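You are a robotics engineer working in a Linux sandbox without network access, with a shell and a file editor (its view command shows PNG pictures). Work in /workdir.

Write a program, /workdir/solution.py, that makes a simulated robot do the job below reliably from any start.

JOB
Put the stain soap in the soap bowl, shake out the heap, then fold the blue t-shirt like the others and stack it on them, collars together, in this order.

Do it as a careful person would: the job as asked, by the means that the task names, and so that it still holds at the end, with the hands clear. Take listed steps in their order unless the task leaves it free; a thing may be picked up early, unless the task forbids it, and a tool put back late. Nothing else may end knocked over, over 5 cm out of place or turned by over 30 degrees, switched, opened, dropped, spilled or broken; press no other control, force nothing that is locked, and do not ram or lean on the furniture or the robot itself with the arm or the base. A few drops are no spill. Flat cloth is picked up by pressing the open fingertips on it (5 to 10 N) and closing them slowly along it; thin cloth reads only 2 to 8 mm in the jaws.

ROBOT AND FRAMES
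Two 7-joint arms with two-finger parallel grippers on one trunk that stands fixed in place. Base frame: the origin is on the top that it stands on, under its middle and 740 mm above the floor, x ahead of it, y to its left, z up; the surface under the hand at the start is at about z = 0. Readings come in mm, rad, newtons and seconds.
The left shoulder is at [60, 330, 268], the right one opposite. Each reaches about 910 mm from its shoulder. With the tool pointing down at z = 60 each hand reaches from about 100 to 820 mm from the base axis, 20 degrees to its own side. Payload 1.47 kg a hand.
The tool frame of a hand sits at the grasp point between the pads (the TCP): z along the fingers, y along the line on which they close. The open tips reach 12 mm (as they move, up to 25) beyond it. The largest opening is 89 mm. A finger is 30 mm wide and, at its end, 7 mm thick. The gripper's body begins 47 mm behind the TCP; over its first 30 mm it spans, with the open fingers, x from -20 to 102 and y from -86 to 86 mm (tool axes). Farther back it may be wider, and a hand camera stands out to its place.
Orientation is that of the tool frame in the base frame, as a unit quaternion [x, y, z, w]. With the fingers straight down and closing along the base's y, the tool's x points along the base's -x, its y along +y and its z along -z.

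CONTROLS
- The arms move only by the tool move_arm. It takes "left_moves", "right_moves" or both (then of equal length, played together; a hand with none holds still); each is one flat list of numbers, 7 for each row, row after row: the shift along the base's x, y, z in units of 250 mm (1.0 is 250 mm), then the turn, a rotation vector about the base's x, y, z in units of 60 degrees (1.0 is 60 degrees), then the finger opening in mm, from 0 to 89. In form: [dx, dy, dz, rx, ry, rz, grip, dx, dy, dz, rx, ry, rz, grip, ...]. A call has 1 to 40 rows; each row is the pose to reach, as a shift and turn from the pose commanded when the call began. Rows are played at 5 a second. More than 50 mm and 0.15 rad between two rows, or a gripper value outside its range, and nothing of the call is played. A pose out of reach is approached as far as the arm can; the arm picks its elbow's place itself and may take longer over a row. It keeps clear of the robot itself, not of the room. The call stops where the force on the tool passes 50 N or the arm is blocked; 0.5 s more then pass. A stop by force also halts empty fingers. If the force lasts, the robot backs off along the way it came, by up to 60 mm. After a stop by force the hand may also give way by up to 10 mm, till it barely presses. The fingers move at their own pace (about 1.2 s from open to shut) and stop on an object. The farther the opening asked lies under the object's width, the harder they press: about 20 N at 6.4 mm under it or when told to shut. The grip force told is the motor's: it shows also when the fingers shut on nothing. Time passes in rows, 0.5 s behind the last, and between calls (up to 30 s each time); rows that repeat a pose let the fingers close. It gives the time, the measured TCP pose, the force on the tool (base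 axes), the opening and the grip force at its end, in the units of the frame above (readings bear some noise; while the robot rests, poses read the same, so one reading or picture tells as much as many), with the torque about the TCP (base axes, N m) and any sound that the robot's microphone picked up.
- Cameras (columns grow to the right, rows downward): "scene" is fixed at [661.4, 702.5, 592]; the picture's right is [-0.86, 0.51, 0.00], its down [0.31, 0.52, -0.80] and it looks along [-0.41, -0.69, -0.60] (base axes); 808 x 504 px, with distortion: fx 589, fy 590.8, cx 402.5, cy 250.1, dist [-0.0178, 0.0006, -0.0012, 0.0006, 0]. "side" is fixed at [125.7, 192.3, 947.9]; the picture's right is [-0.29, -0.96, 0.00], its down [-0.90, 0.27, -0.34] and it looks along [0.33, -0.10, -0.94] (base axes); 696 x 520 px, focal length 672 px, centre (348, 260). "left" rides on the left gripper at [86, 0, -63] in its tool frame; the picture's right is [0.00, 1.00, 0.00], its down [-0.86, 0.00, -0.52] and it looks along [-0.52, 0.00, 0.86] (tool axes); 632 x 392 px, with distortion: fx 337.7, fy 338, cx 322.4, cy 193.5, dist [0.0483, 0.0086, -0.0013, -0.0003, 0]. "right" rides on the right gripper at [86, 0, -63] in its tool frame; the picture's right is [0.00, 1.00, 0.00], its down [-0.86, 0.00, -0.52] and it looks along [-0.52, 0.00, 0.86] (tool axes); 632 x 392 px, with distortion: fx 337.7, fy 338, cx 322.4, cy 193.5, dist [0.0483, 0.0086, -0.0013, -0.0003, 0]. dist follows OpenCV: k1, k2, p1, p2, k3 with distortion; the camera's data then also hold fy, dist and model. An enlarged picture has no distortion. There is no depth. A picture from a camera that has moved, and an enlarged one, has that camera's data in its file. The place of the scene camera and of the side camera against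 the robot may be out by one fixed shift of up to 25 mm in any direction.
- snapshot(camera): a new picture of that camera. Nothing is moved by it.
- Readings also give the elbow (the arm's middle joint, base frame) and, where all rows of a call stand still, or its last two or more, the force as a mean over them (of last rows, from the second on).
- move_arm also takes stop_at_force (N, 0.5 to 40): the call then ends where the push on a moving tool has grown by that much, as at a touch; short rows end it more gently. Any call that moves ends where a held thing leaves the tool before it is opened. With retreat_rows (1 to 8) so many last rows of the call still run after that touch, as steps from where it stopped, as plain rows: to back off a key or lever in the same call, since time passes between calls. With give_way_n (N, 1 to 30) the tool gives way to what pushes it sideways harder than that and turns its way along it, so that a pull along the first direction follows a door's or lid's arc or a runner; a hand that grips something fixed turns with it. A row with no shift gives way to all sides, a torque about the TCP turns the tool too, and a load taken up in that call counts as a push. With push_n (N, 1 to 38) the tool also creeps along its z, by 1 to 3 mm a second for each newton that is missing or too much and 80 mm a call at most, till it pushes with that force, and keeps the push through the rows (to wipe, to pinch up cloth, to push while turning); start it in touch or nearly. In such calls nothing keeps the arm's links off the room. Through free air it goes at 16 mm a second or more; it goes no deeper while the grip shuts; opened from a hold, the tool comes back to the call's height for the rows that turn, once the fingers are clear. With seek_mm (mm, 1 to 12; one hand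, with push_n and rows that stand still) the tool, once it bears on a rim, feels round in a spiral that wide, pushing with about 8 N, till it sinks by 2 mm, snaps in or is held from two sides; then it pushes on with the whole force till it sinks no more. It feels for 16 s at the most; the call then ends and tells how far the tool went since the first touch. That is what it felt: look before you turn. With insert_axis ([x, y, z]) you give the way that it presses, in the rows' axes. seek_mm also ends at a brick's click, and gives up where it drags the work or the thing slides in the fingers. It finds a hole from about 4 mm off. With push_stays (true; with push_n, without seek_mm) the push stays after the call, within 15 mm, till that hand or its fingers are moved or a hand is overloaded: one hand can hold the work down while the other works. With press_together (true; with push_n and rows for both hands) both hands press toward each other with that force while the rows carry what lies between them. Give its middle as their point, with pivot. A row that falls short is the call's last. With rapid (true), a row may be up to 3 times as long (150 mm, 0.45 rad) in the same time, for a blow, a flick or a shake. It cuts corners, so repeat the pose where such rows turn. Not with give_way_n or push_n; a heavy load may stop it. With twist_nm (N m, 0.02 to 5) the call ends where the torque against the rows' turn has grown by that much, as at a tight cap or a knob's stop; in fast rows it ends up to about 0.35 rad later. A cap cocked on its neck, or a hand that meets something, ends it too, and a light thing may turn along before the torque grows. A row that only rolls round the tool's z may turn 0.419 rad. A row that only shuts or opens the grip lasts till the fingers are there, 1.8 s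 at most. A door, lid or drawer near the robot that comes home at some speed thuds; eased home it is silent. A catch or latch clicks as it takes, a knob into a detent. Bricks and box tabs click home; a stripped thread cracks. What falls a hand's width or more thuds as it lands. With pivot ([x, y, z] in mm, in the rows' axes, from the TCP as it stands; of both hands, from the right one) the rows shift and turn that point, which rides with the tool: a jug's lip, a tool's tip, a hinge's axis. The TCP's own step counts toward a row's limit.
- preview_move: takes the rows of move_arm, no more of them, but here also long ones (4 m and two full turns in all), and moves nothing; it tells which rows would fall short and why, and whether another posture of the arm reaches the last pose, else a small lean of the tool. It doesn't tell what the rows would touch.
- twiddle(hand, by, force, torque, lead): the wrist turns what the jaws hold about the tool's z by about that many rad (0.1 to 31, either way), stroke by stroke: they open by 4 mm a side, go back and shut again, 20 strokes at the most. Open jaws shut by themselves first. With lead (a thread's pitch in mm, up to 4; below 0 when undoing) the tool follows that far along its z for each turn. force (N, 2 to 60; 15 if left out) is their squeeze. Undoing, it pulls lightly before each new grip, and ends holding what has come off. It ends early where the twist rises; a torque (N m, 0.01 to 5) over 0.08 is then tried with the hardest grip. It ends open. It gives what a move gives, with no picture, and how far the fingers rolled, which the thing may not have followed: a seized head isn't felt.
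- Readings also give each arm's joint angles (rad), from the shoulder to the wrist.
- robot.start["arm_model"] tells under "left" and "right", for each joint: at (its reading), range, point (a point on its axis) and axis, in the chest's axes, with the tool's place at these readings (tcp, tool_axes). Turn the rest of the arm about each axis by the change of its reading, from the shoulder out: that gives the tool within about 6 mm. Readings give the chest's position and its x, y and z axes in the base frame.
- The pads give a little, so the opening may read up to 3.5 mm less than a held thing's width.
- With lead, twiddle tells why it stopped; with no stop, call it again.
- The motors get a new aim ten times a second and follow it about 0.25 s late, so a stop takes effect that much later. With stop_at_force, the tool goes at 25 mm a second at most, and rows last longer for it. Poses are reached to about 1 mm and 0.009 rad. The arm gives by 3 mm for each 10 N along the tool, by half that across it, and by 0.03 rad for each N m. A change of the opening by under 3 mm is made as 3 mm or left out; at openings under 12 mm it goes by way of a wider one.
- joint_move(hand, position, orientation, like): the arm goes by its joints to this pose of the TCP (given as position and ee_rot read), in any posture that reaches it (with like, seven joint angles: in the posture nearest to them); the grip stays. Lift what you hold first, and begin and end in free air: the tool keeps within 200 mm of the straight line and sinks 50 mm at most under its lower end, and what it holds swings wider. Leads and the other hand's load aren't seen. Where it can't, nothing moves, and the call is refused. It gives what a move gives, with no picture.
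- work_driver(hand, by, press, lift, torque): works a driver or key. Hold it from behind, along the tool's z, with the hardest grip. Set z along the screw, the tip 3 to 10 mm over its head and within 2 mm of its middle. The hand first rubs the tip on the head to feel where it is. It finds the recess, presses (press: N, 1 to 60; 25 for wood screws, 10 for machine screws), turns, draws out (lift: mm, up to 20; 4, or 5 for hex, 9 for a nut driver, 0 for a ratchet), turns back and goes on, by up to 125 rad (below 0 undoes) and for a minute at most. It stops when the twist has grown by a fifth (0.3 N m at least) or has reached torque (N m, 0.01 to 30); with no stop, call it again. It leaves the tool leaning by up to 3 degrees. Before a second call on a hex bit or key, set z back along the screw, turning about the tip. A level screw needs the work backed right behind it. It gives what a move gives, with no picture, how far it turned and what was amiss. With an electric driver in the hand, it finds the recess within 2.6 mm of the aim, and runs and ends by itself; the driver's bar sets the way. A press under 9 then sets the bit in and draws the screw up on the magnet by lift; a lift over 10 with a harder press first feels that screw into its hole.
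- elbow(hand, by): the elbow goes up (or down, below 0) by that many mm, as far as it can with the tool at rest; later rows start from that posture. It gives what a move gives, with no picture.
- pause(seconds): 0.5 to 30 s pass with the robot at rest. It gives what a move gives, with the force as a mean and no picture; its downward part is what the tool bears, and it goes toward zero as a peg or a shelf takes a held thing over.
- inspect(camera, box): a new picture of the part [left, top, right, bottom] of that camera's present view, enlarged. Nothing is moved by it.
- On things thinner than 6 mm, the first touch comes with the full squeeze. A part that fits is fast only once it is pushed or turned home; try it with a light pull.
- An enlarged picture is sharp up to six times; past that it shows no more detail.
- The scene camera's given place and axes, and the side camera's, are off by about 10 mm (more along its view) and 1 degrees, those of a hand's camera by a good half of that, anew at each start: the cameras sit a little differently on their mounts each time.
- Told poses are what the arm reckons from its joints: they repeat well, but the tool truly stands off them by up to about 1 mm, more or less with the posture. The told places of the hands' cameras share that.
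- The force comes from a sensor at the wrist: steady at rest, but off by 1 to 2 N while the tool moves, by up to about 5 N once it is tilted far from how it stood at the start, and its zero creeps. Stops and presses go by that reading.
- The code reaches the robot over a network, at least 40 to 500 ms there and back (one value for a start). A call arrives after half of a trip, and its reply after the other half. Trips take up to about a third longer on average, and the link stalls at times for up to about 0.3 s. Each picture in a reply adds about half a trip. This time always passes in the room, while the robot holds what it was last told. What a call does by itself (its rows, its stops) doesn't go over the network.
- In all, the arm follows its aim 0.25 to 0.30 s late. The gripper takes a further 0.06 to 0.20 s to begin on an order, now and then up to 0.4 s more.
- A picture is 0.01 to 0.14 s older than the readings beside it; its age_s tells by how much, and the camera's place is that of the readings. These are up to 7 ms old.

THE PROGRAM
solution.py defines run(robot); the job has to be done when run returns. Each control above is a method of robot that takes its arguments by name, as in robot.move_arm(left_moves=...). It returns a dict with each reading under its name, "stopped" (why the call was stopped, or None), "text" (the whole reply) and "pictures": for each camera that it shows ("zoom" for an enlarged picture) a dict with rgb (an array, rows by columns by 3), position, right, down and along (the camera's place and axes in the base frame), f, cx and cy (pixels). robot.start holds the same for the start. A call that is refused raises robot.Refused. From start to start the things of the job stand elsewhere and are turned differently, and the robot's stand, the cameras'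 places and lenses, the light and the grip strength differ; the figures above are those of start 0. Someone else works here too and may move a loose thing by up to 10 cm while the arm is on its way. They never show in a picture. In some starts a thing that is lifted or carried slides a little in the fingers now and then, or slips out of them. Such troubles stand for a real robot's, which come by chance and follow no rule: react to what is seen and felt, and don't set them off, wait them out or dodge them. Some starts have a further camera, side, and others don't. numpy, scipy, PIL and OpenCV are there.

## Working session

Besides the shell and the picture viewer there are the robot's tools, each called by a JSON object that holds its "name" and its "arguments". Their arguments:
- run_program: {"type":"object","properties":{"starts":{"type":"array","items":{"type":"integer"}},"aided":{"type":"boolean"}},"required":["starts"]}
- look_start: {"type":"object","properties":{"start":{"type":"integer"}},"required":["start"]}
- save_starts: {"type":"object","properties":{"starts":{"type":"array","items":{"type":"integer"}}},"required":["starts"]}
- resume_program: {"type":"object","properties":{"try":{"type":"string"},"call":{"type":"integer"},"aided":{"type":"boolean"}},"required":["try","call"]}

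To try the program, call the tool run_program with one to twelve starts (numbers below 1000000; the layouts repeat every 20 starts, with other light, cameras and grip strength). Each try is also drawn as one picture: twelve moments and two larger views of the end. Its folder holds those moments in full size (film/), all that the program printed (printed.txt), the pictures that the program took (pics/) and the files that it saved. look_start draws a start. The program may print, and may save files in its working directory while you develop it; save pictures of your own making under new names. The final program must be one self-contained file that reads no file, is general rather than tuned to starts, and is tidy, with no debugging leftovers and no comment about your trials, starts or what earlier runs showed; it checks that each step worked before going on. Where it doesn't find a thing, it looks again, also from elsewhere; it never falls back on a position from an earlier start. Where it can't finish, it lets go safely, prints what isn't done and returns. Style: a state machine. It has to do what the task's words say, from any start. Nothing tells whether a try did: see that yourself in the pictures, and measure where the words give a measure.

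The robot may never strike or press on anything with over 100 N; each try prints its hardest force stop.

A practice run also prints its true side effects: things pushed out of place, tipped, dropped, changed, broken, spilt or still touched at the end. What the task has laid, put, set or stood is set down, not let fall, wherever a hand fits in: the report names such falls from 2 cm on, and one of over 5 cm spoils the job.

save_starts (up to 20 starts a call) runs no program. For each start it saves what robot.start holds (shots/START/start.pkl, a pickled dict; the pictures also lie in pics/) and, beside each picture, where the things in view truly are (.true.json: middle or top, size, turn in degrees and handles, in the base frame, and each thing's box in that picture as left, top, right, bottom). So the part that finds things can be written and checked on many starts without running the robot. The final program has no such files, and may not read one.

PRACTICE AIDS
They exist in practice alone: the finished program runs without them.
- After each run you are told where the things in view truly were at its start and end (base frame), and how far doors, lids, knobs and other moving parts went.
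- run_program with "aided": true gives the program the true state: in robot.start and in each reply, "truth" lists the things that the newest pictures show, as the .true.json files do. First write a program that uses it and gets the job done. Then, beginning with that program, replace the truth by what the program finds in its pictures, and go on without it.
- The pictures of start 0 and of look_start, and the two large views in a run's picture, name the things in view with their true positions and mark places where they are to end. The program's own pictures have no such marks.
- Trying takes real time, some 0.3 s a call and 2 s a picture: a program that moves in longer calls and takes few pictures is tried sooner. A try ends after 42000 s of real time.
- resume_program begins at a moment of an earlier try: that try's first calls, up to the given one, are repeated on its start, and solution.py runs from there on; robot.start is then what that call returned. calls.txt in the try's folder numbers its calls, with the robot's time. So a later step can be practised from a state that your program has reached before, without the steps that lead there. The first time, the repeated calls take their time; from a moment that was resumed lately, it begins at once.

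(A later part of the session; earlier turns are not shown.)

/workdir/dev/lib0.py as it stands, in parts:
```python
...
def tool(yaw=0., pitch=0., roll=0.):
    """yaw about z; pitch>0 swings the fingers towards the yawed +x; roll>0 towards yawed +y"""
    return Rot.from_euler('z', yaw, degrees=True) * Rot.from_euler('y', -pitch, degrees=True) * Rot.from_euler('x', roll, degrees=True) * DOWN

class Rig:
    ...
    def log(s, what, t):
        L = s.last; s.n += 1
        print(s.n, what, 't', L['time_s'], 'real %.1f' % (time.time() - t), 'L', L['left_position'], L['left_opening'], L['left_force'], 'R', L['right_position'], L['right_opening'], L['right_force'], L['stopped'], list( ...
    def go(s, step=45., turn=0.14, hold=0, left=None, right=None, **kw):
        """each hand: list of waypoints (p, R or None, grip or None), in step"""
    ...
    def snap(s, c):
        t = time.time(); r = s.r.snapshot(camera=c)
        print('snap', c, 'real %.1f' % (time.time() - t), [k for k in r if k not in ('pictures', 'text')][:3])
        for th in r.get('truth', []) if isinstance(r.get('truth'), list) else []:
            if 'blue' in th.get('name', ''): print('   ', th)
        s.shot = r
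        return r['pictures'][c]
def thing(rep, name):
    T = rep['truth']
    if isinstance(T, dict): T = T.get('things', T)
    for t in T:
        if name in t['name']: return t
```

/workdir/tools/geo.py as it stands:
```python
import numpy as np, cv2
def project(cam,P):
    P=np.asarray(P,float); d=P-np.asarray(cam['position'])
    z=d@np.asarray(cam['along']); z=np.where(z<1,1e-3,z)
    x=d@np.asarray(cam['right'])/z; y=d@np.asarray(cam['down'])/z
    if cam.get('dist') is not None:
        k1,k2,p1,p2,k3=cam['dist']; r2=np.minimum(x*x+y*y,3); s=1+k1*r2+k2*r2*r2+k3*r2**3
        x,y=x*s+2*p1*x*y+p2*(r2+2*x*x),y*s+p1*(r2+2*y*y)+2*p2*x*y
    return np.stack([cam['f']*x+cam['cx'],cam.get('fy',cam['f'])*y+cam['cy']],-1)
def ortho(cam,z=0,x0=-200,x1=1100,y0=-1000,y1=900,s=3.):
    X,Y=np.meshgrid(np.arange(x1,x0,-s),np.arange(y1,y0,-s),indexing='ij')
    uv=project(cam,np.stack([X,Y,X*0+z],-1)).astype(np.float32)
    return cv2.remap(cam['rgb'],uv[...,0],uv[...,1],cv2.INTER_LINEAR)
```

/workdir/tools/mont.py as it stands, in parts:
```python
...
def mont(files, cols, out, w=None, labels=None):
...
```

View /workdir/runs/002_start0/film.png

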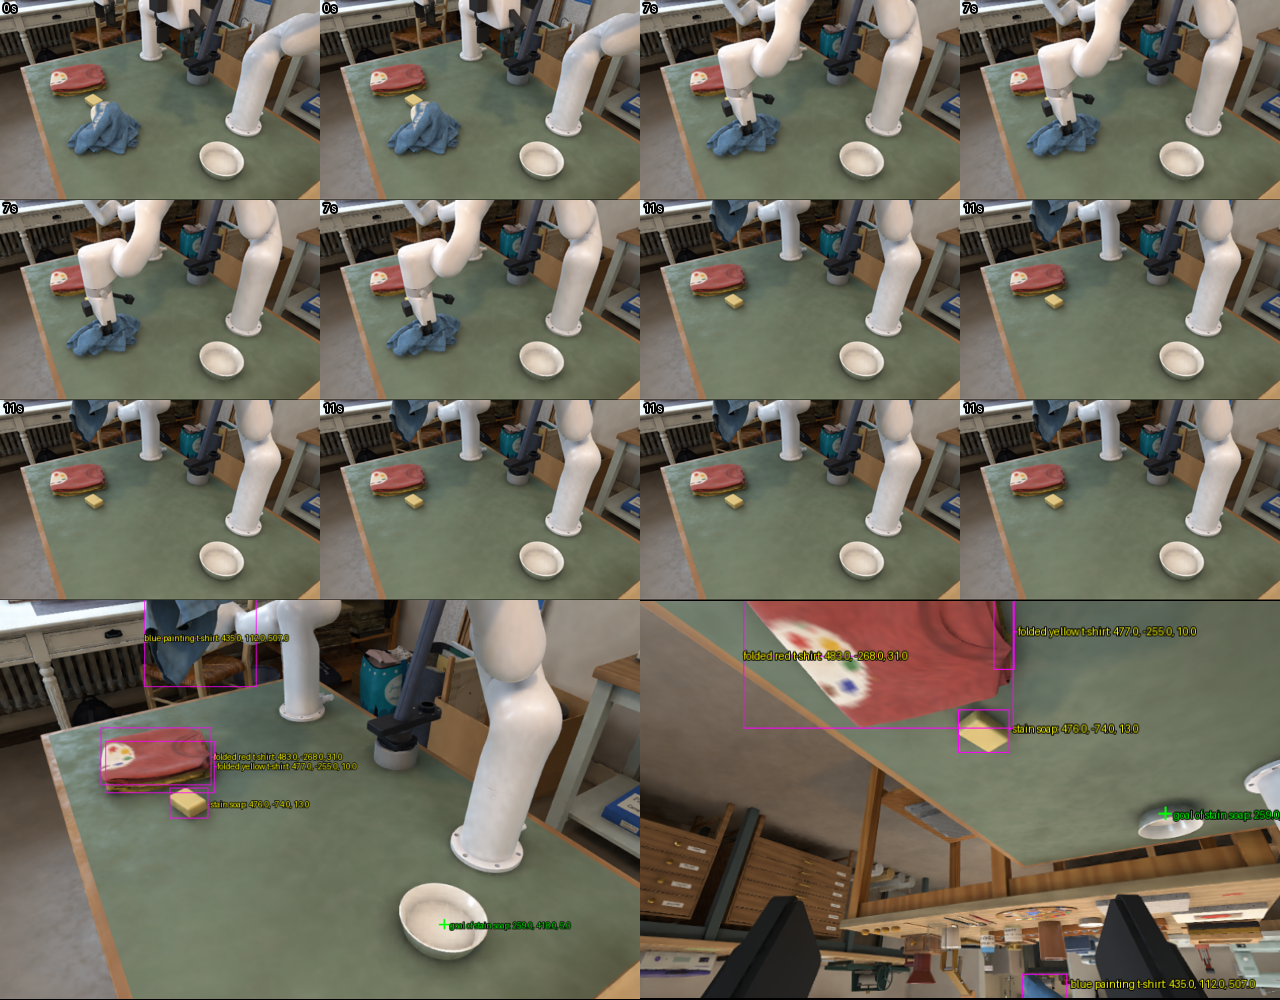

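View /workdir/view/a.jpg

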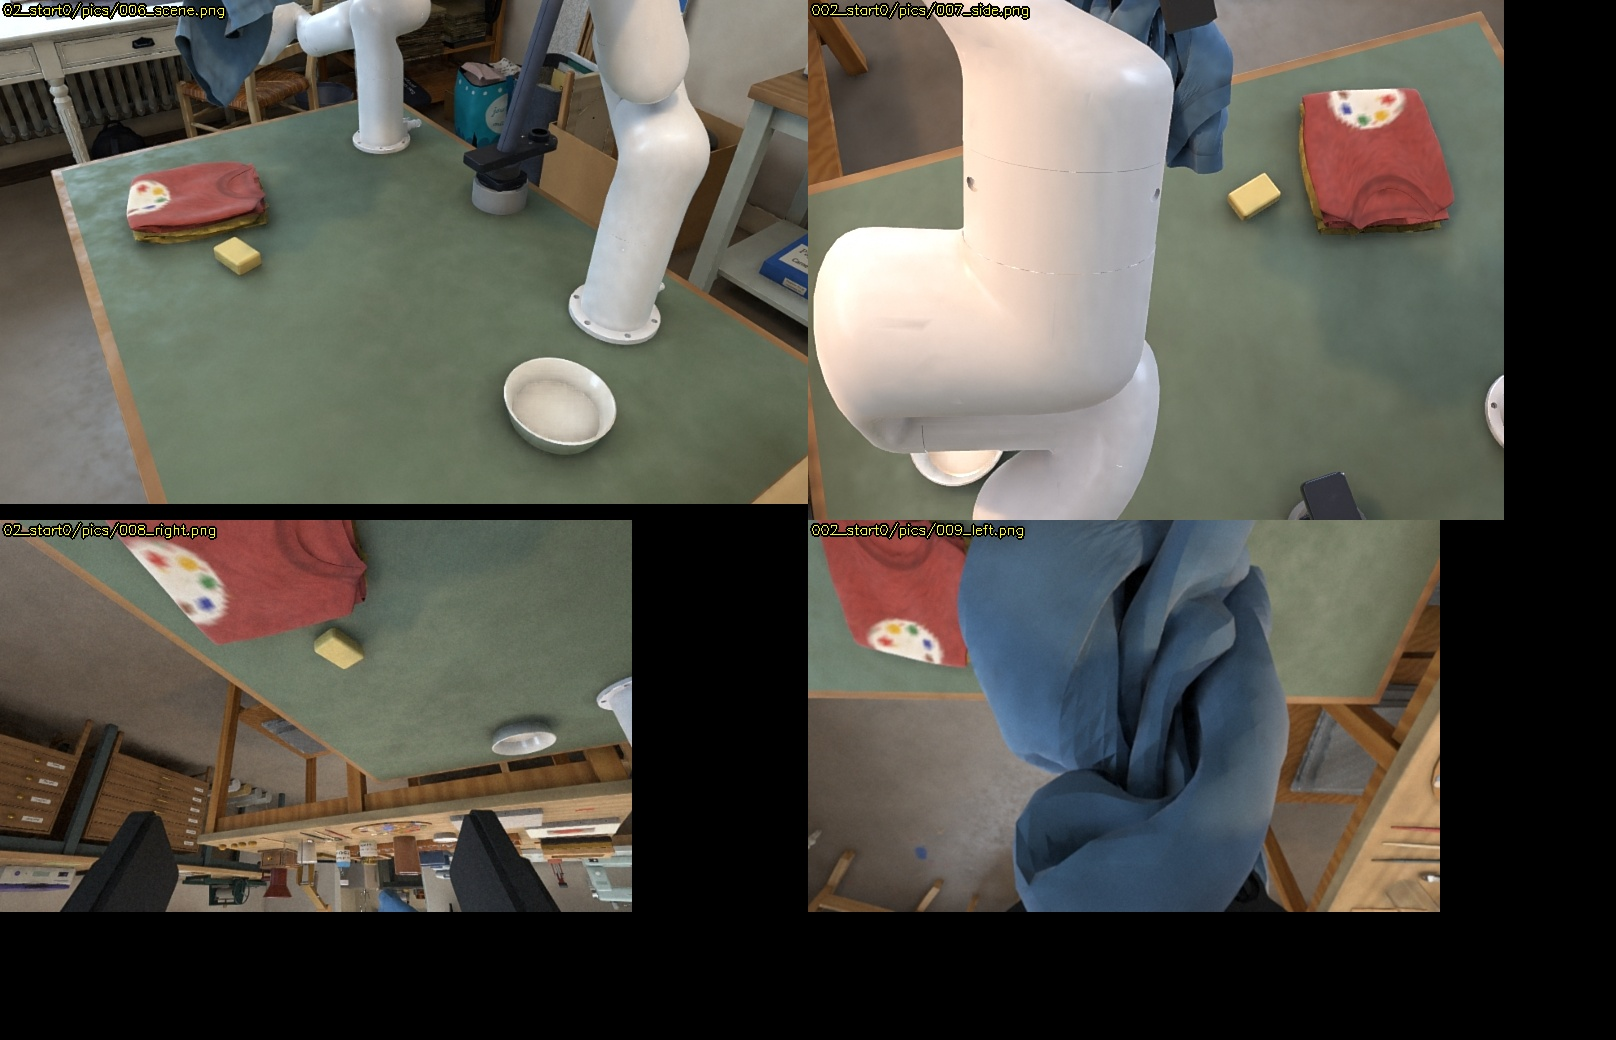

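```bash
cd /workdir; python3 - <<'EOF'
import sys; sys.path.insert(0,'tools')
from geo import *; from mont import mont; import pickle
ims=[]
for i,c in [(0,'right'),(0,'scene'),(4,'right'),(8,'scene'),(2,'scene'),(16,'scene')]:
    import json
    d=pickle.load(open(f'shots/{i}/start.pkl','rb'))['pictures'][c]
    T={t['name']:t for t in json.load(open(f'shots/{i}/pics/000_{c}.true.json'))['things']}
    for n in ['blue painting t-shirt','folded red t-shirt']:
        if n in T:
            b=T[n]['box']; im=d['rgb'][max(b[1]-10,0):b[3]+10,max(b[0]-10,0):b[2]+10,::-1]
            s=480/max(im.shape[:2]); ims.append(cv2.resize(im,None,fx=s,fy=s,interpolation=cv2.INTER_CUBIC))
mont(ims,4,'view/b.jpg')
EOF
```

```text
Traceback (most recent call last):
  File "<stdin>", line 10, in <module>
KeyError: 'box'
```

View /workdir/view/b.jpg

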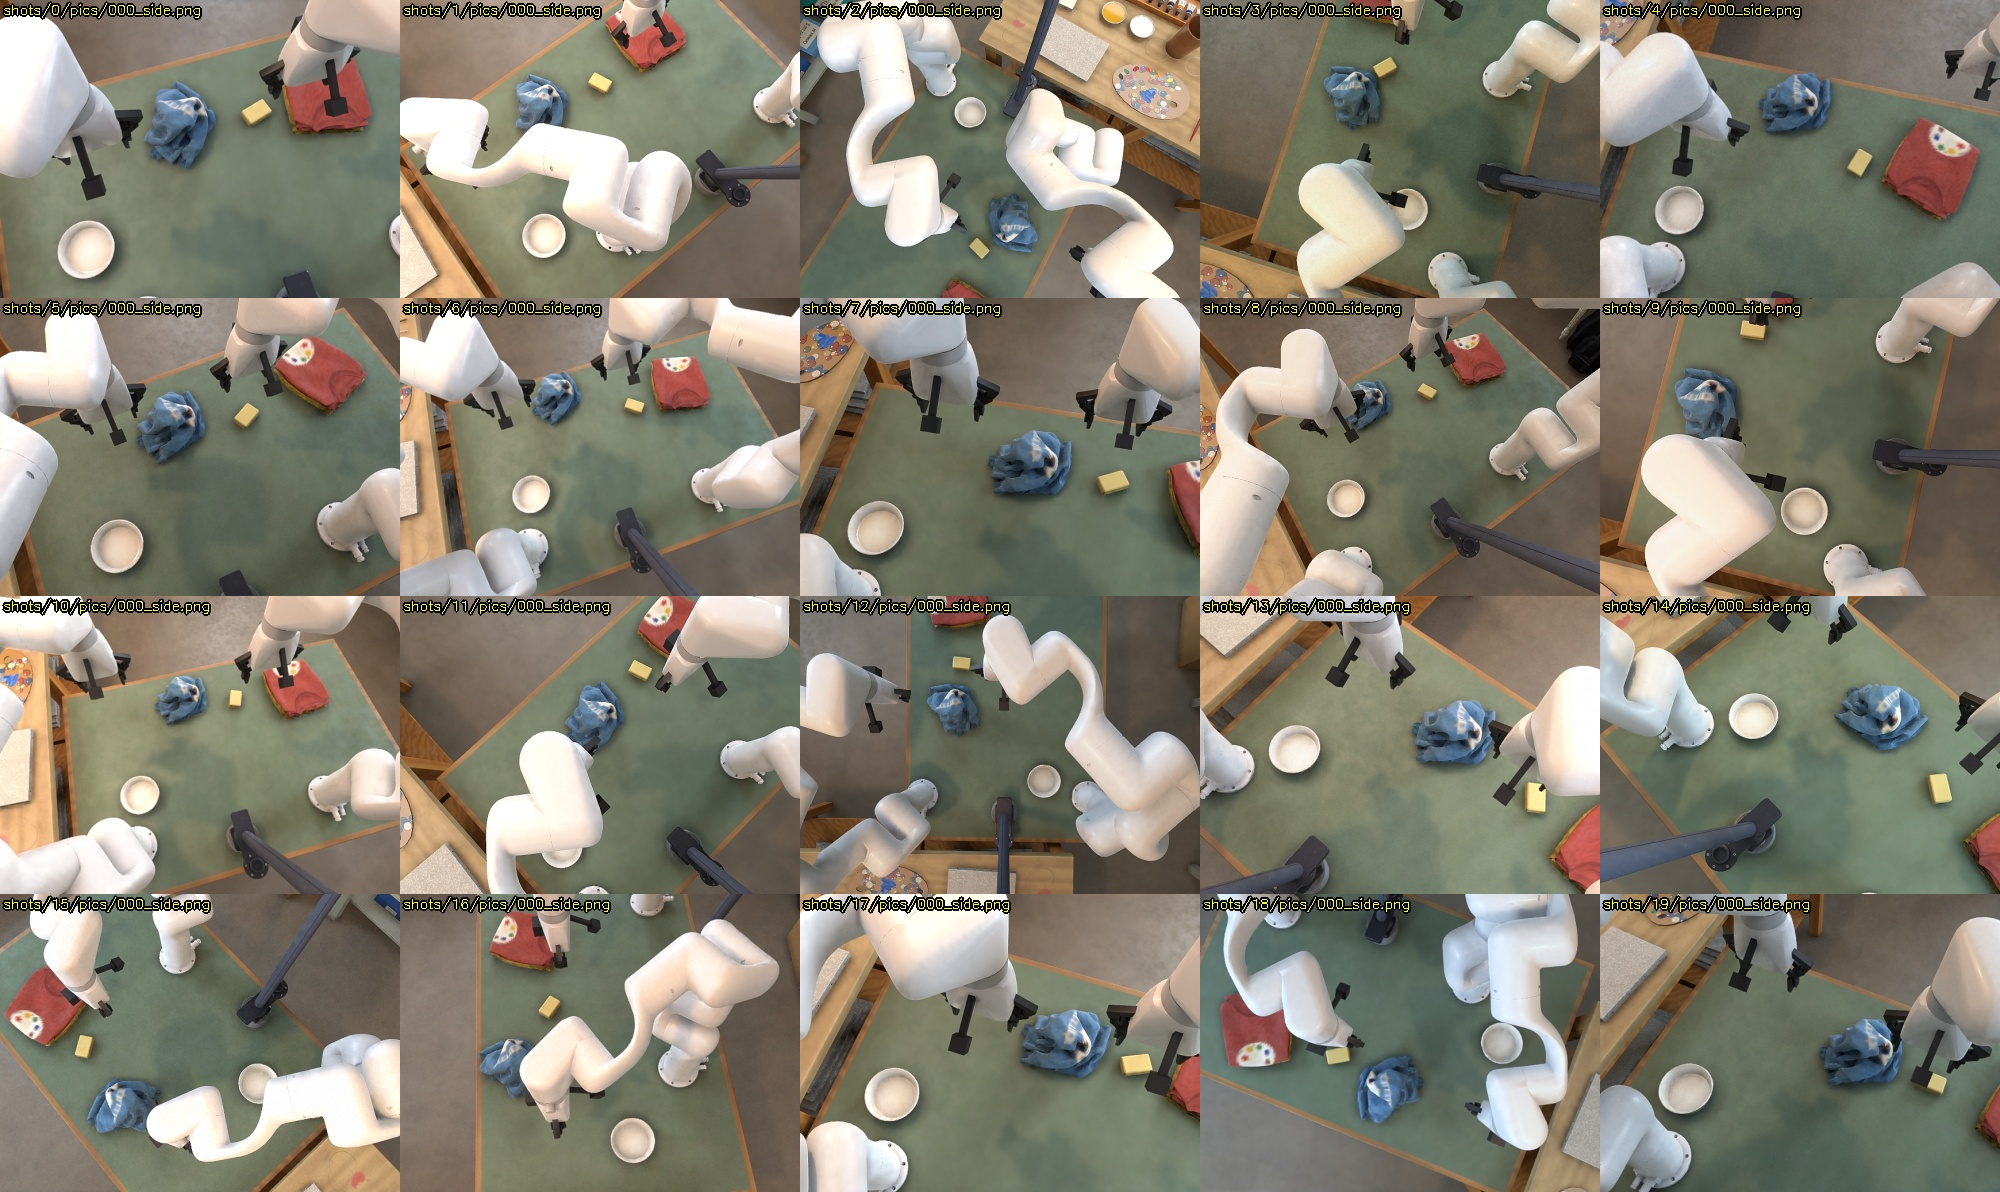

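```bash
cd /workdir; python3 -c "
import importlib.metadata as m
print([d.name for d in m.distributions()])"; lscpu | egrep "Model name|Flags|MHz" | cut -c1-900
cat > dev/kin.py <<'EOF'
class Chain:
    def __init__(s, model, chest):
        s.at = np.array(model['at']); s.lim = np.array(model['range']); s.pt = np.array(model['point']) + chest
        s.ax = np.array(model['axis']); s.ax /= np.linalg.norm(s.ax, axis=1)[:, None]
        s.tcp = np.array(model['tcp']) + chest; s.R0 = Rot.from_matrix(np.array(model['tool_axes']).T).as_matrix()
    def fk(s, q):
        R = np.eye(3); t = np.zeros(3); P = []; A = []
        for i in range(7):
            P.append(R @ s.pt[i] + t); A.append(R @ s.ax[i])
            Ri = cv2.Rodrigues(s.ax[i] * (q[i] - s.at[i]))[0]
            t = t + R @ (s.pt[i] - Ri @ s.pt[i]); R = R @ Ri
        return R @ s.tcp + t, R @ s.R0, np.array(P), np.array(A)
    def ik(s, q, p, R, it=30):
        q = np.array(q, float)
        for k in range(it):
            t, M, P, A = s.fk(q)
            e = np.r_[(p - t) / 300, cv2.Rodrigues(R @ M.T)[0].ravel()]
            if np.abs(e).max() < 1e-3: break
            J = np.vstack([np.cross(A, t - P).T / 300, A.T])
            w = np.ones(7)
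            for _ in range(2):
                dq = w * (J.T @ np.linalg.solve((J * w) @ J.T + 1e-3 * np.eye(6), e))
                bad = (q + dq < s.lim[:, 0]) | (q + dq > s.lim[:, 1])
                if not bad.any(): break
                w[bad] = 0
            q = np.clip(q + dq * min(1, .3 / max(np.abs(dq).max(), 1e-9)), s.lim[:, 0], s.lim[:, 1])
        return q, np.linalg.norm(e[:3]) * 300, np.linalg.norm(e[3:])
EOF
cat > /tmp/t.py <<'EOF'
exec(open('dev/lib0.py').read()); exec(open('dev/kin.py').read())
d=pickle.load(open('shots/0/start.pkl','rb'))
for h in ('left','right'):
    C=Chain(d['arm_model'][h],np.array(d['chest position']))
    print(C.fk(np.zeros(7)))
C=Chain(d['arm_model']['left'],np.array(d['chest position']))
print(C.fk([1.499, 0.176, -1.119, 2.025, 0.183, 1.047, -2.85])[:2])
q0=np.array([0.3,0,0,1.5,0,1.5,0])
for pitch in (0,15,30,45,60,75,90):
    print('pitch',pitch)
    R=(tool(0,pitch)*Rot.from_euler('z',180,degrees=True)).as_matrix()
    for y in (330,150,0,-150):
        row=[]
        for x in range(200,1000,100):
            zs=[z for z in range(20,1100,40) if C.ik(q0,np.array([x,y,z]),R,40)[1]<2]
            row.append('%4d-%4d'%(min(zs),max(zs)) if zs else '    -    ')
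        print(y,row)
EOF
python3 /tmp/t.py; for i in $(seq 0 19); do python3 -c "
import pickle;d=pickle.load(open('shots/$i/start.pkl','rb'));print(d['left_joint angles'],d['right_joint angles'],d['left_ee_rot'],d['right_ee_rot'])"; done
```

```text
['opencv-python-headless', 'PyOpenGL', 'scipy', 'pillow', 'fsspec', 'numpy', 'absl-py', 'glfw', 'mujoco', 'etils', 'typing_extensions', 'importlib_resources', 'zipp']
(array([ -40.974759  ,  330.06541108, 1150.25259821]), array([[-9.99999980e-01, -1.91283774e-04,  6.40006417e-05],
       [ 1.91283238e-04, -9.99999982e-01, -8.38695648e-06],
       [ 6.40022449e-05, -8.37471406e-06,  9.99999998e-01]]), array([[  60.        ,  330.1       ,  267.9       ],
       [  60.        ,  330.1       ,  267.9       ],
       [  60.07808542,  330.0994564 ,  560.88731014],
       [ 112.51966669,  330.10884507,  560.90888979],
       [  34.99634684,  330.09461447,  903.38201965],
       [  34.99634684,  330.09461447,  903.38201965],
       [ -41.03454191,  330.08168207, 1000.45247751]]), array([[ 0.00000000e+00,  0.00000000e+00, -1.00000000e+00],
       [ 4.58651053e-05,  9.99999999e-01,  0.00000000e+00],
       [-5.53056253e-05,  4.86035054e-05, -9.99999997e-01],
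       [ 1.03178402e-04,  9.99999994e-01,  2.40582412e-05],
       [-3.74894189e-05,  1.76019674e-05, -9.99999999e-01],
       [ 1.72514638e-04,  9.99999985e-01,  2.49254351e-05],
       [-6.40106226e-05,  8.48695831e-06, -9.99999998e-01]]))
(array([ -40.93322429, -329.97394471, 1150.27854521]), array([[-9.99999987e-01,  1.58697125e-04,  2.32403680e-05],
       [-1.58696121e-04, -9.99999986e-01,  4.32181070e-05],
       [ 2.32472263e-05,  4.32144183e-05,  9.99999999e-01]]), array([[  60.        , -329.9       ,  267.9       ],
       [  60.        , -329.9       ,  267.9       ],
       [  60.04081117, -329.89803709,  560.9677197 ],
       [ 112.50884251, -329.84014289,  560.91939488],
       [  34.99465085, -329.87380237,  903.43948036],
       [  34.99465085, -329.87380237,  903.43948036],
       [ -40.95172256, -329.9152427 , 1000.47842434]]), array([[ 0.00000000e+00,  0.00000000e+00,  1.00000000e+00],
       [-7.08703442e-05,  9.99999997e-01,  0.00000000e+00],
       [ 6.14904358e-05, -2.63159120e-05,  9.99999998e-01],
       [-5.97830772e-06,  9.99999999e-01, -3.92265756e-05],
       [ 3.47687918e-05,  5.02678974e-05,  9.99999998e-01],
       [-1.52068247e-04,  9.99999985e-01, -8.11838445e-05],
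       [ 2.33303695e-05,  4.32081213e-05,  9.99999999e-01]]))
(array([501.24528059, 127.32610926, 200.00162348]), array([[-9.99997397e-01,  2.21716306e-03, -5.39155781e-04],
       [ 2.21708126e-03,  9.99997531e-01,  1.52263661e-04],
       [ 5.39492043e-04,  1.51067912e-04, -9.99999843e-01]]))
pitch 0
330 [' 260- 660', ' 140- 620', '  20- 580', '  20- 540', '  20- 460', '  20- 340', '    -    ', '    -    ']
150 [' 140- 620', '  20- 620', '  20- 580', '  20- 500', '  20- 420', '  20- 300', '    -    ', '    -    ']
0 ['  20- 580', '  20- 580', '  20- 500', '  20- 460', '  20- 340', '  20- 100', '    -    ', '    -    ']
-150 ['  20- 500', '  20- 460', '  20- 420', '  20- 300', '  20- 100', '    -    ', '    -    ', '    -    ']
pitch 15
330 [' 260- 700', ' 300- 660', ' 140- 660', '  20- 620', '  20- 540', '  20- 460', '  20- 260', '    -    ']
150 [' 180- 660', ' 140- 660', '  20- 620', '  20- 580', '  20- 500', '  20- 420', '  20- 220', '    -    ']
0 ['  20- 620', '  20- 620', '  20- 580', '  20- 500', '  20- 420', '  20- 300', '    -    ', '    -    ']
-150 ['  20- 540', '  20- 500', '  20- 460', '  20- 380', '  20- 260', '    -    ', '    -    ', '    -    ']
pitch 30
330 [' 300- 740', ' 300- 740', ' 300- 700', '  20- 660', '  20- 620', '  20- 540', '  20- 420', ' 100- 100']
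150 [' 260- 700', ' 300- 700', ' 180- 700', '  20- 660', '  20- 580', '  20- 500', '  20- 380', '    -    ']
0 ['  20- 660', '  20- 660', '  20- 620', '  20- 580', '  20- 540', '  20- 420', '  20- 220', '    -    ']
-150 ['  20- 540', '  20- 540', '  20- 540', '  20- 460', '  20- 380', '  20- 220', '    -    ', '    -    ']
pitch 45
330 [' 340- 780', ' 340- 780', ' 340- 780', ' 260- 740', '  20- 700', '  20- 620', '  20- 540', '  20- 340']
150 [' 220- 740', ' 300- 740', ' 340- 740', ' 140- 700', '  20- 660', '  20- 620', '  20- 500', '  20- 260']
0 ['  20- 700', '  20- 700', ' 100- 700', '  20- 660', '  20- 620', '  20- 540', '  20- 380', '    -    ']
-150 ['  20- 580', '  20- 620', '  20- 580', '  20- 540', '  20- 460', '  20- 340', '    -    ', '    -    ']
pitch 60
330 [' 460- 820', ' 380- 860', ' 420- 820', ' 380- 820', ' 100- 780', '  20- 700', '  20- 620', '  20- 460']
150 [' 300- 820', ' 260- 820', ' 340- 820', ' 340- 780', '  20- 740', '  20- 700', '  20- 580', '  20- 420']
0 ['  20- 740', ' 220- 780', ' 140- 740', '  20- 740', '  20- 700', '  20- 620', '  20- 500', '    -    ']
-150 ['  20- 660', '  20- 660', '  20- 660', '  20- 620', '  20- 580', '  20- 460', '    -    ', '    -    ']
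pitch 75
330 [' 460- 900', ' 460- 900', ' 500- 900', ' 460- 900', ' 260- 860', ' 140- 780', '  20- 700', '  20- 540']
150 [' 300- 860', ' 380- 900', ' 340- 900', ' 420- 860', '  60- 820', ' 140- 740', '  20- 660', '  20- 500']
0 ['  20- 820', ' 260- 820', ' 180- 820', '  20- 780', '  20- 740', '  20- 700', '  20- 580', ' 180- 300']
-150 ['  20- 700', '  20- 740', '  20- 740', '  20- 700', '  20- 620', '  20- 540', ' 140- 340', '    -    ']
pitch 90
330 [' 340- 980', ' 580- 980', ' 580- 980', ' 540- 940', ' 180- 900', ' 260- 860', ' 140- 740', ' 100- 580']
150 [' 340- 940', ' 500- 940', ' 540- 940', ' 420- 940', '  20- 860', ' 300- 820', ' 180- 700', ' 140- 540']
0 ['  20- 900', '  20- 900', '  20- 900', '  20- 860', '  20- 820', '  20- 740', '  20- 620', ' 180- 340']
-150 ['  20- 780', '  20- 780', '  20- 780', '  20- 740', '  20- 700', '  20- 580', ' 140- 380', '    -    ']
[1.141, -0.82, -0.613, 2.162, -0.438, 1.688, -2.503] [0.747, -0.227, -0.072, 1.986, -0.016, 1.381, -2.461] [0.0, 1.0, 0.0, 0.001] [0.0, 1.0, 0.001, 0.0]
[-1.049, -0.326, 0.429, 2.005, 0.134, 1.436, 2.484] [0.71, 0.0, 0.087, 1.628, 0.0, 1.513, -2.344] [0.001, 1.0, 0.0, 0.0] [0.001, 1.0, 0.0, 0.0]
[-1.881, -1.166, 0.747, 2.009, 0.771, 2.03, 2.014] [0.511, 0.154, 0.199, 1.543, -0.031, 1.447, -2.429] [0.001, 1.0, 0.001, 0.0] [0.0, 1.0, 0.0, 0.0]
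[1.065, -0.377, -0.387, 2.114, -0.143, 1.379, -2.416] [1.257, -0.812, -0.707, 2.225, -0.492, 1.587, -2.419] [0.002, 1.0, 0.0, 0.001] [0.003, 1.0, 0.001, 0.002]
[1.023, -0.62, -0.384, 2.129, -0.22, 1.595, -2.443] [-0.681, 0.689, 0.99, 1.412, -0.578, 1.347, -2.812] [0.001, 1.0, 0.0, 0.0] [0.0, 1.0, 0.0, 0.0]
[0.475, -0.089, 0.045, 2.025, 0.005, 1.204, -2.613] [1.405, -0.529, -0.855, 2.187, -0.401, 1.339, -2.421] [-0.004, 1.0, 0.0, 0.0] [0.001, 1.0, 0.0, 0.0]
[1.354, -0.613, -0.787, 2.15, -0.422, 1.461, -2.426] [0.499, -0.094, 0.017, 2.023, 0.002, 1.213, -2.625] [0.001, 1.0, 0.0, 0.0] [0.001, 1.0, 0.0, 0.0]
[1.072, -0.464, -0.401, 2.082, -0.176, 1.491, -2.421] [1.452, -0.354, -0.89, 2.114, -0.286, 1.269, -2.461] [0.001, 1.0, 0.0, 0.0] [0.0, 1.0, 0.0, 0.0]
[1.07, -0.415, -0.407, 2.171, -0.164, 1.358, -2.414] [1.419, -0.49, -0.853, 2.135, -0.37, 1.358, -2.428] [0.001, 1.0, 0.001, 0.0] [0.002, 1.0, 0.002, 0.0]
[1.063, -0.389, -0.382, 2.035, -0.143, 1.471, -2.421] [1.33, -0.696, -0.806, 2.267, -0.489, 1.417, -2.403] [0.0, 1.0, 0.0, 0.0] [0.002, 1.0, 0.0, 0.001]
[1.127, -0.454, -0.78, 2.0, -0.316, 1.48, -2.712] [1.054, -0.405, -0.38, 2.072, -0.148, 1.449, -2.421] [0.0, 1.0, 0.0, 0.0] [0.001, 1.0, 0.0, 0.0]
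[0.649, -0.241, 0.003, 1.92, 0.002, 1.464, -2.489] [1.265, -0.784, -0.752, 2.286, -0.506, 1.496, -2.421] [0.0, 1.0, 0.0, -0.001] [0.0, 1.0, -0.001, 0.0]
[0.77, -0.574, -0.604, 2.248, -0.323, 1.395, -2.84] [0.527, 0.152, 0.182, 1.555, -0.028, 1.433, -2.433] [0.002, 1.0, 0.004, -0.001] [0.0, 1.0, 0.002, 0.002]
[0.681, -0.258, -0.03, 2.018, -0.009, 1.381, -2.489] [1.328, -0.686, -0.784, 2.22, -0.468, 1.459, -2.414] [0.001, 1.0, 0.0, 0.001] [0.001, 1.0, 0.0, 0.001]
[0.927, -0.518, -0.318, 2.173, -0.155, 1.466, -2.477] [1.403, -0.578, -0.836, 2.168, -0.426, 1.4, -2.41] [0.0, 1.0, -0.001, 0.0] [0.001, 1.0, 0.0, 0.001]
[0.899, -0.15, -0.387, 2.072, -0.063, 1.213, -2.606] [1.272, -0.773, -0.738, 2.244, -0.492, 1.527, -2.424] [0.001, 1.0, 0.002, -0.001] [0.0, 1.0, 0.0, 0.002]
[-0.956, -0.335, 0.473, 2.093, 0.154, 1.353, 2.602] [0.833, 0.119, 0.056, 1.613, -0.007, 1.41, -2.253] [0.0, 1.0, 0.0, 0.0] [0.0, 1.0, 0.0, 0.0]
[1.066, -0.536, -0.412, 2.142, -0.206, 1.501, -2.421] [0.92, -0.293, -0.244, 1.925, -0.07, 1.501, -2.454] [0.0, 1.0, 0.0, 0.0] [-0.001, 1.0, 0.0, 0.0]
[-0.829, -0.302, 0.391, 2.189, 0.12, 1.237, 2.648] [0.771, 0.072, 0.084, 1.646, -0.007, 1.424, -2.285] [0.001, 1.0, 0.0, -0.001] [0.001, 1.0, 0.0, 0.0]
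[1.461, -0.668, -0.833, 2.114, -0.478, 1.522, -2.368] [0.843, -0.284, -0.183, 2.094, -0.052, 1.332, -2.461] [0.0, 1.0, 0.0, 0.001] [0.001, 1.0, 0.0, -0.001]bash: lscpu: command not found
```

{"name": "look_start", "arguments": {"start": 12}}

```text
time_s: 0.0
left_position: [406.1, 333.7, 301.8]
left_ee_rot: [0.002, 1.0, 0.004, -0.001]
left_force: [0.0, 0.0, 0.0]
left_torque: [0.0, 0.0, 0.0]
left_opening: 88.8
left_grip_force: 0.1
left_joint angles: [0.77, -0.574, -0.604, 2.248, -0.323, 1.395, -2.84]
left_elbow: [-7.0, 436.9, 538.0]
right_position: [463.2, 2.6, 334.3]
right_ee_rot: [0.0, 1.0, 0.002, 0.002]
right_force: [0.0, 0.0, 0.0]
right_torque: [0.0, 0.0, 0.0]
right_opening: 88.8
right_grip_force: 0.1
right_joint angles: [0.527, 0.152, 0.182, 1.555, -0.028, 1.433, -2.433]
right_elbow: [138.0, -273.9, 550.1]
chest position: [0.1, -0.1, 268.0]
chest axes: [[1.0, -0.0002, 0.0], [0.0002, 1.0, 0.0], [0.0, 0.0, 1.0]]
pictures: runs/003_start12/pics/000_scene.png, runs/003_start12/pics/000_right.png, runs/003_start12/pics/000_left.png, runs/003_start12/pics/000_side.png
```

View /workdir/runs/003_start12/pics/000_side.png

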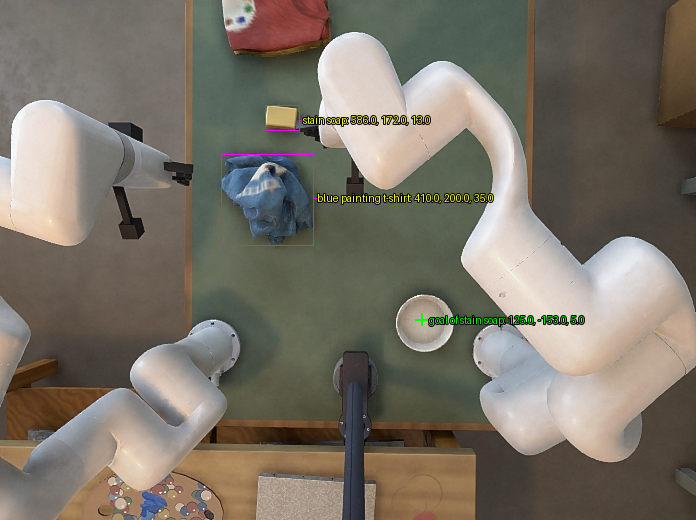

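```bash
cd /workdir; cat >> dev/lib0.py <<'EOF'
def hand(yaw=0., pitch=0., spin=0.):
    """camera on the far side / on top; spin ccw seen from behind the tool"""
    return tool(yaw, pitch) * Rot.from_euler('z', 180 - spin, degrees=True)
def jmove(g, h, p, R, like=None):
    t = time.time()
    if like is None:
        az = np.arctan2(p[1] - (330 if h == 'left' else -330), p[0] - 60)
        like = [-az if h == 'left' else az, 0, 0, 1.7, 0, 1.4, 0]
    g.last = g.r.joint_move(hand=h, position=[float(v) for v in p], orientation=[float(v) for v in R.as_quat()], like=[float(v) for v in like])
    g.log('joint', t); print(g.last[h + '_joint angles'])
START = int(os.getcwd().split('start')[-1].split('_')[0]) if 'start' in os.getcwd() else 0
EOF
cat > dev/e2.py <<'EOF'
def run(robot):
    g = Rig(robot); print(time.time())
    c = np.array(thing(robot.start, 'blue')['centre'])
    jmove(g, 'right', [380, -200, 300], hand(0, 0))
    jmove(g, 'left', [420, 250, 350], hand(0, 31))
    if START % 20 == 19:
        for w in (89, 70, 50, 30, 15, 0):
            g.go(right=([260, -130, 32], hand(), w), hold=3)
            g.go(right=([260, -130, 5],), stop_at_force=6, step=3)
            g.last = robot.pause(seconds=0.5); g.log('pause', time.time())
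        g.go(right=([260, -130, 40], hand(), 45), hold=3)
        g.go(right=([260, -130, 21.5], hand(), 45))
        g.go(right=(None, None, 0))
        g.snap('right')
        g.go(right=([260, -130, 40], hand(), 60), hold=3)
        g.go(right=([260, -130, 21.5], hand(), 60))
        g.go(right=(None, None, 60), push_n=7, hold=3); print(g.last['text'])
        g.go(right=[(None, None, w) for w in (50, 40, 30, 20, 10, 0, 0)], push_n=7); print(g.last['text'])
        g.go(right=([300, -200, 300], None, 89))
    else:
        g.go(left=([c[0] - 30, c[1], 330], hand(0, 31)), right=([400, -400, 330], hand(0, 31)))
        g.snap('left'); g.snap('right')
        t = time.time(); r = robot.inspect(camera='left', box=[160, 40, 480, 360]); print('inspect', time.time() - t, r['pictures']['zoom']['rgb'].shape, {k: v for k, v in r['pictures']['zoom'].items() if k != 'rgb'})
        t = time.time(); r = robot.inspect(camera='right', box=[160, 40, 480, 360]); print('inspect', time.time() - t)
        t = time.time(); r = robot.inspect(camera='left', box=[0, 0, 632, 392]); print('inspect', time.time() - t, r['pictures']['zoom']['rgb'].shape)
        g.go(left=([c[0] - 30, 200, 600], hand(0, 31)), right=([450, -200, 600], hand(0, 31)), rapid=True, step=140, turn=.4)
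        g.snap('left'); g.snap('right')
        t = time.time(); r = robot.preview_move(left_moves=[2, 0, 0, 0, 0, 0, 89]); print(time.time() - t, r)
    print(time.time())
EOF
cat dev/lib0.py dev/e2.py > solution.py
```

```text
(no output)
```

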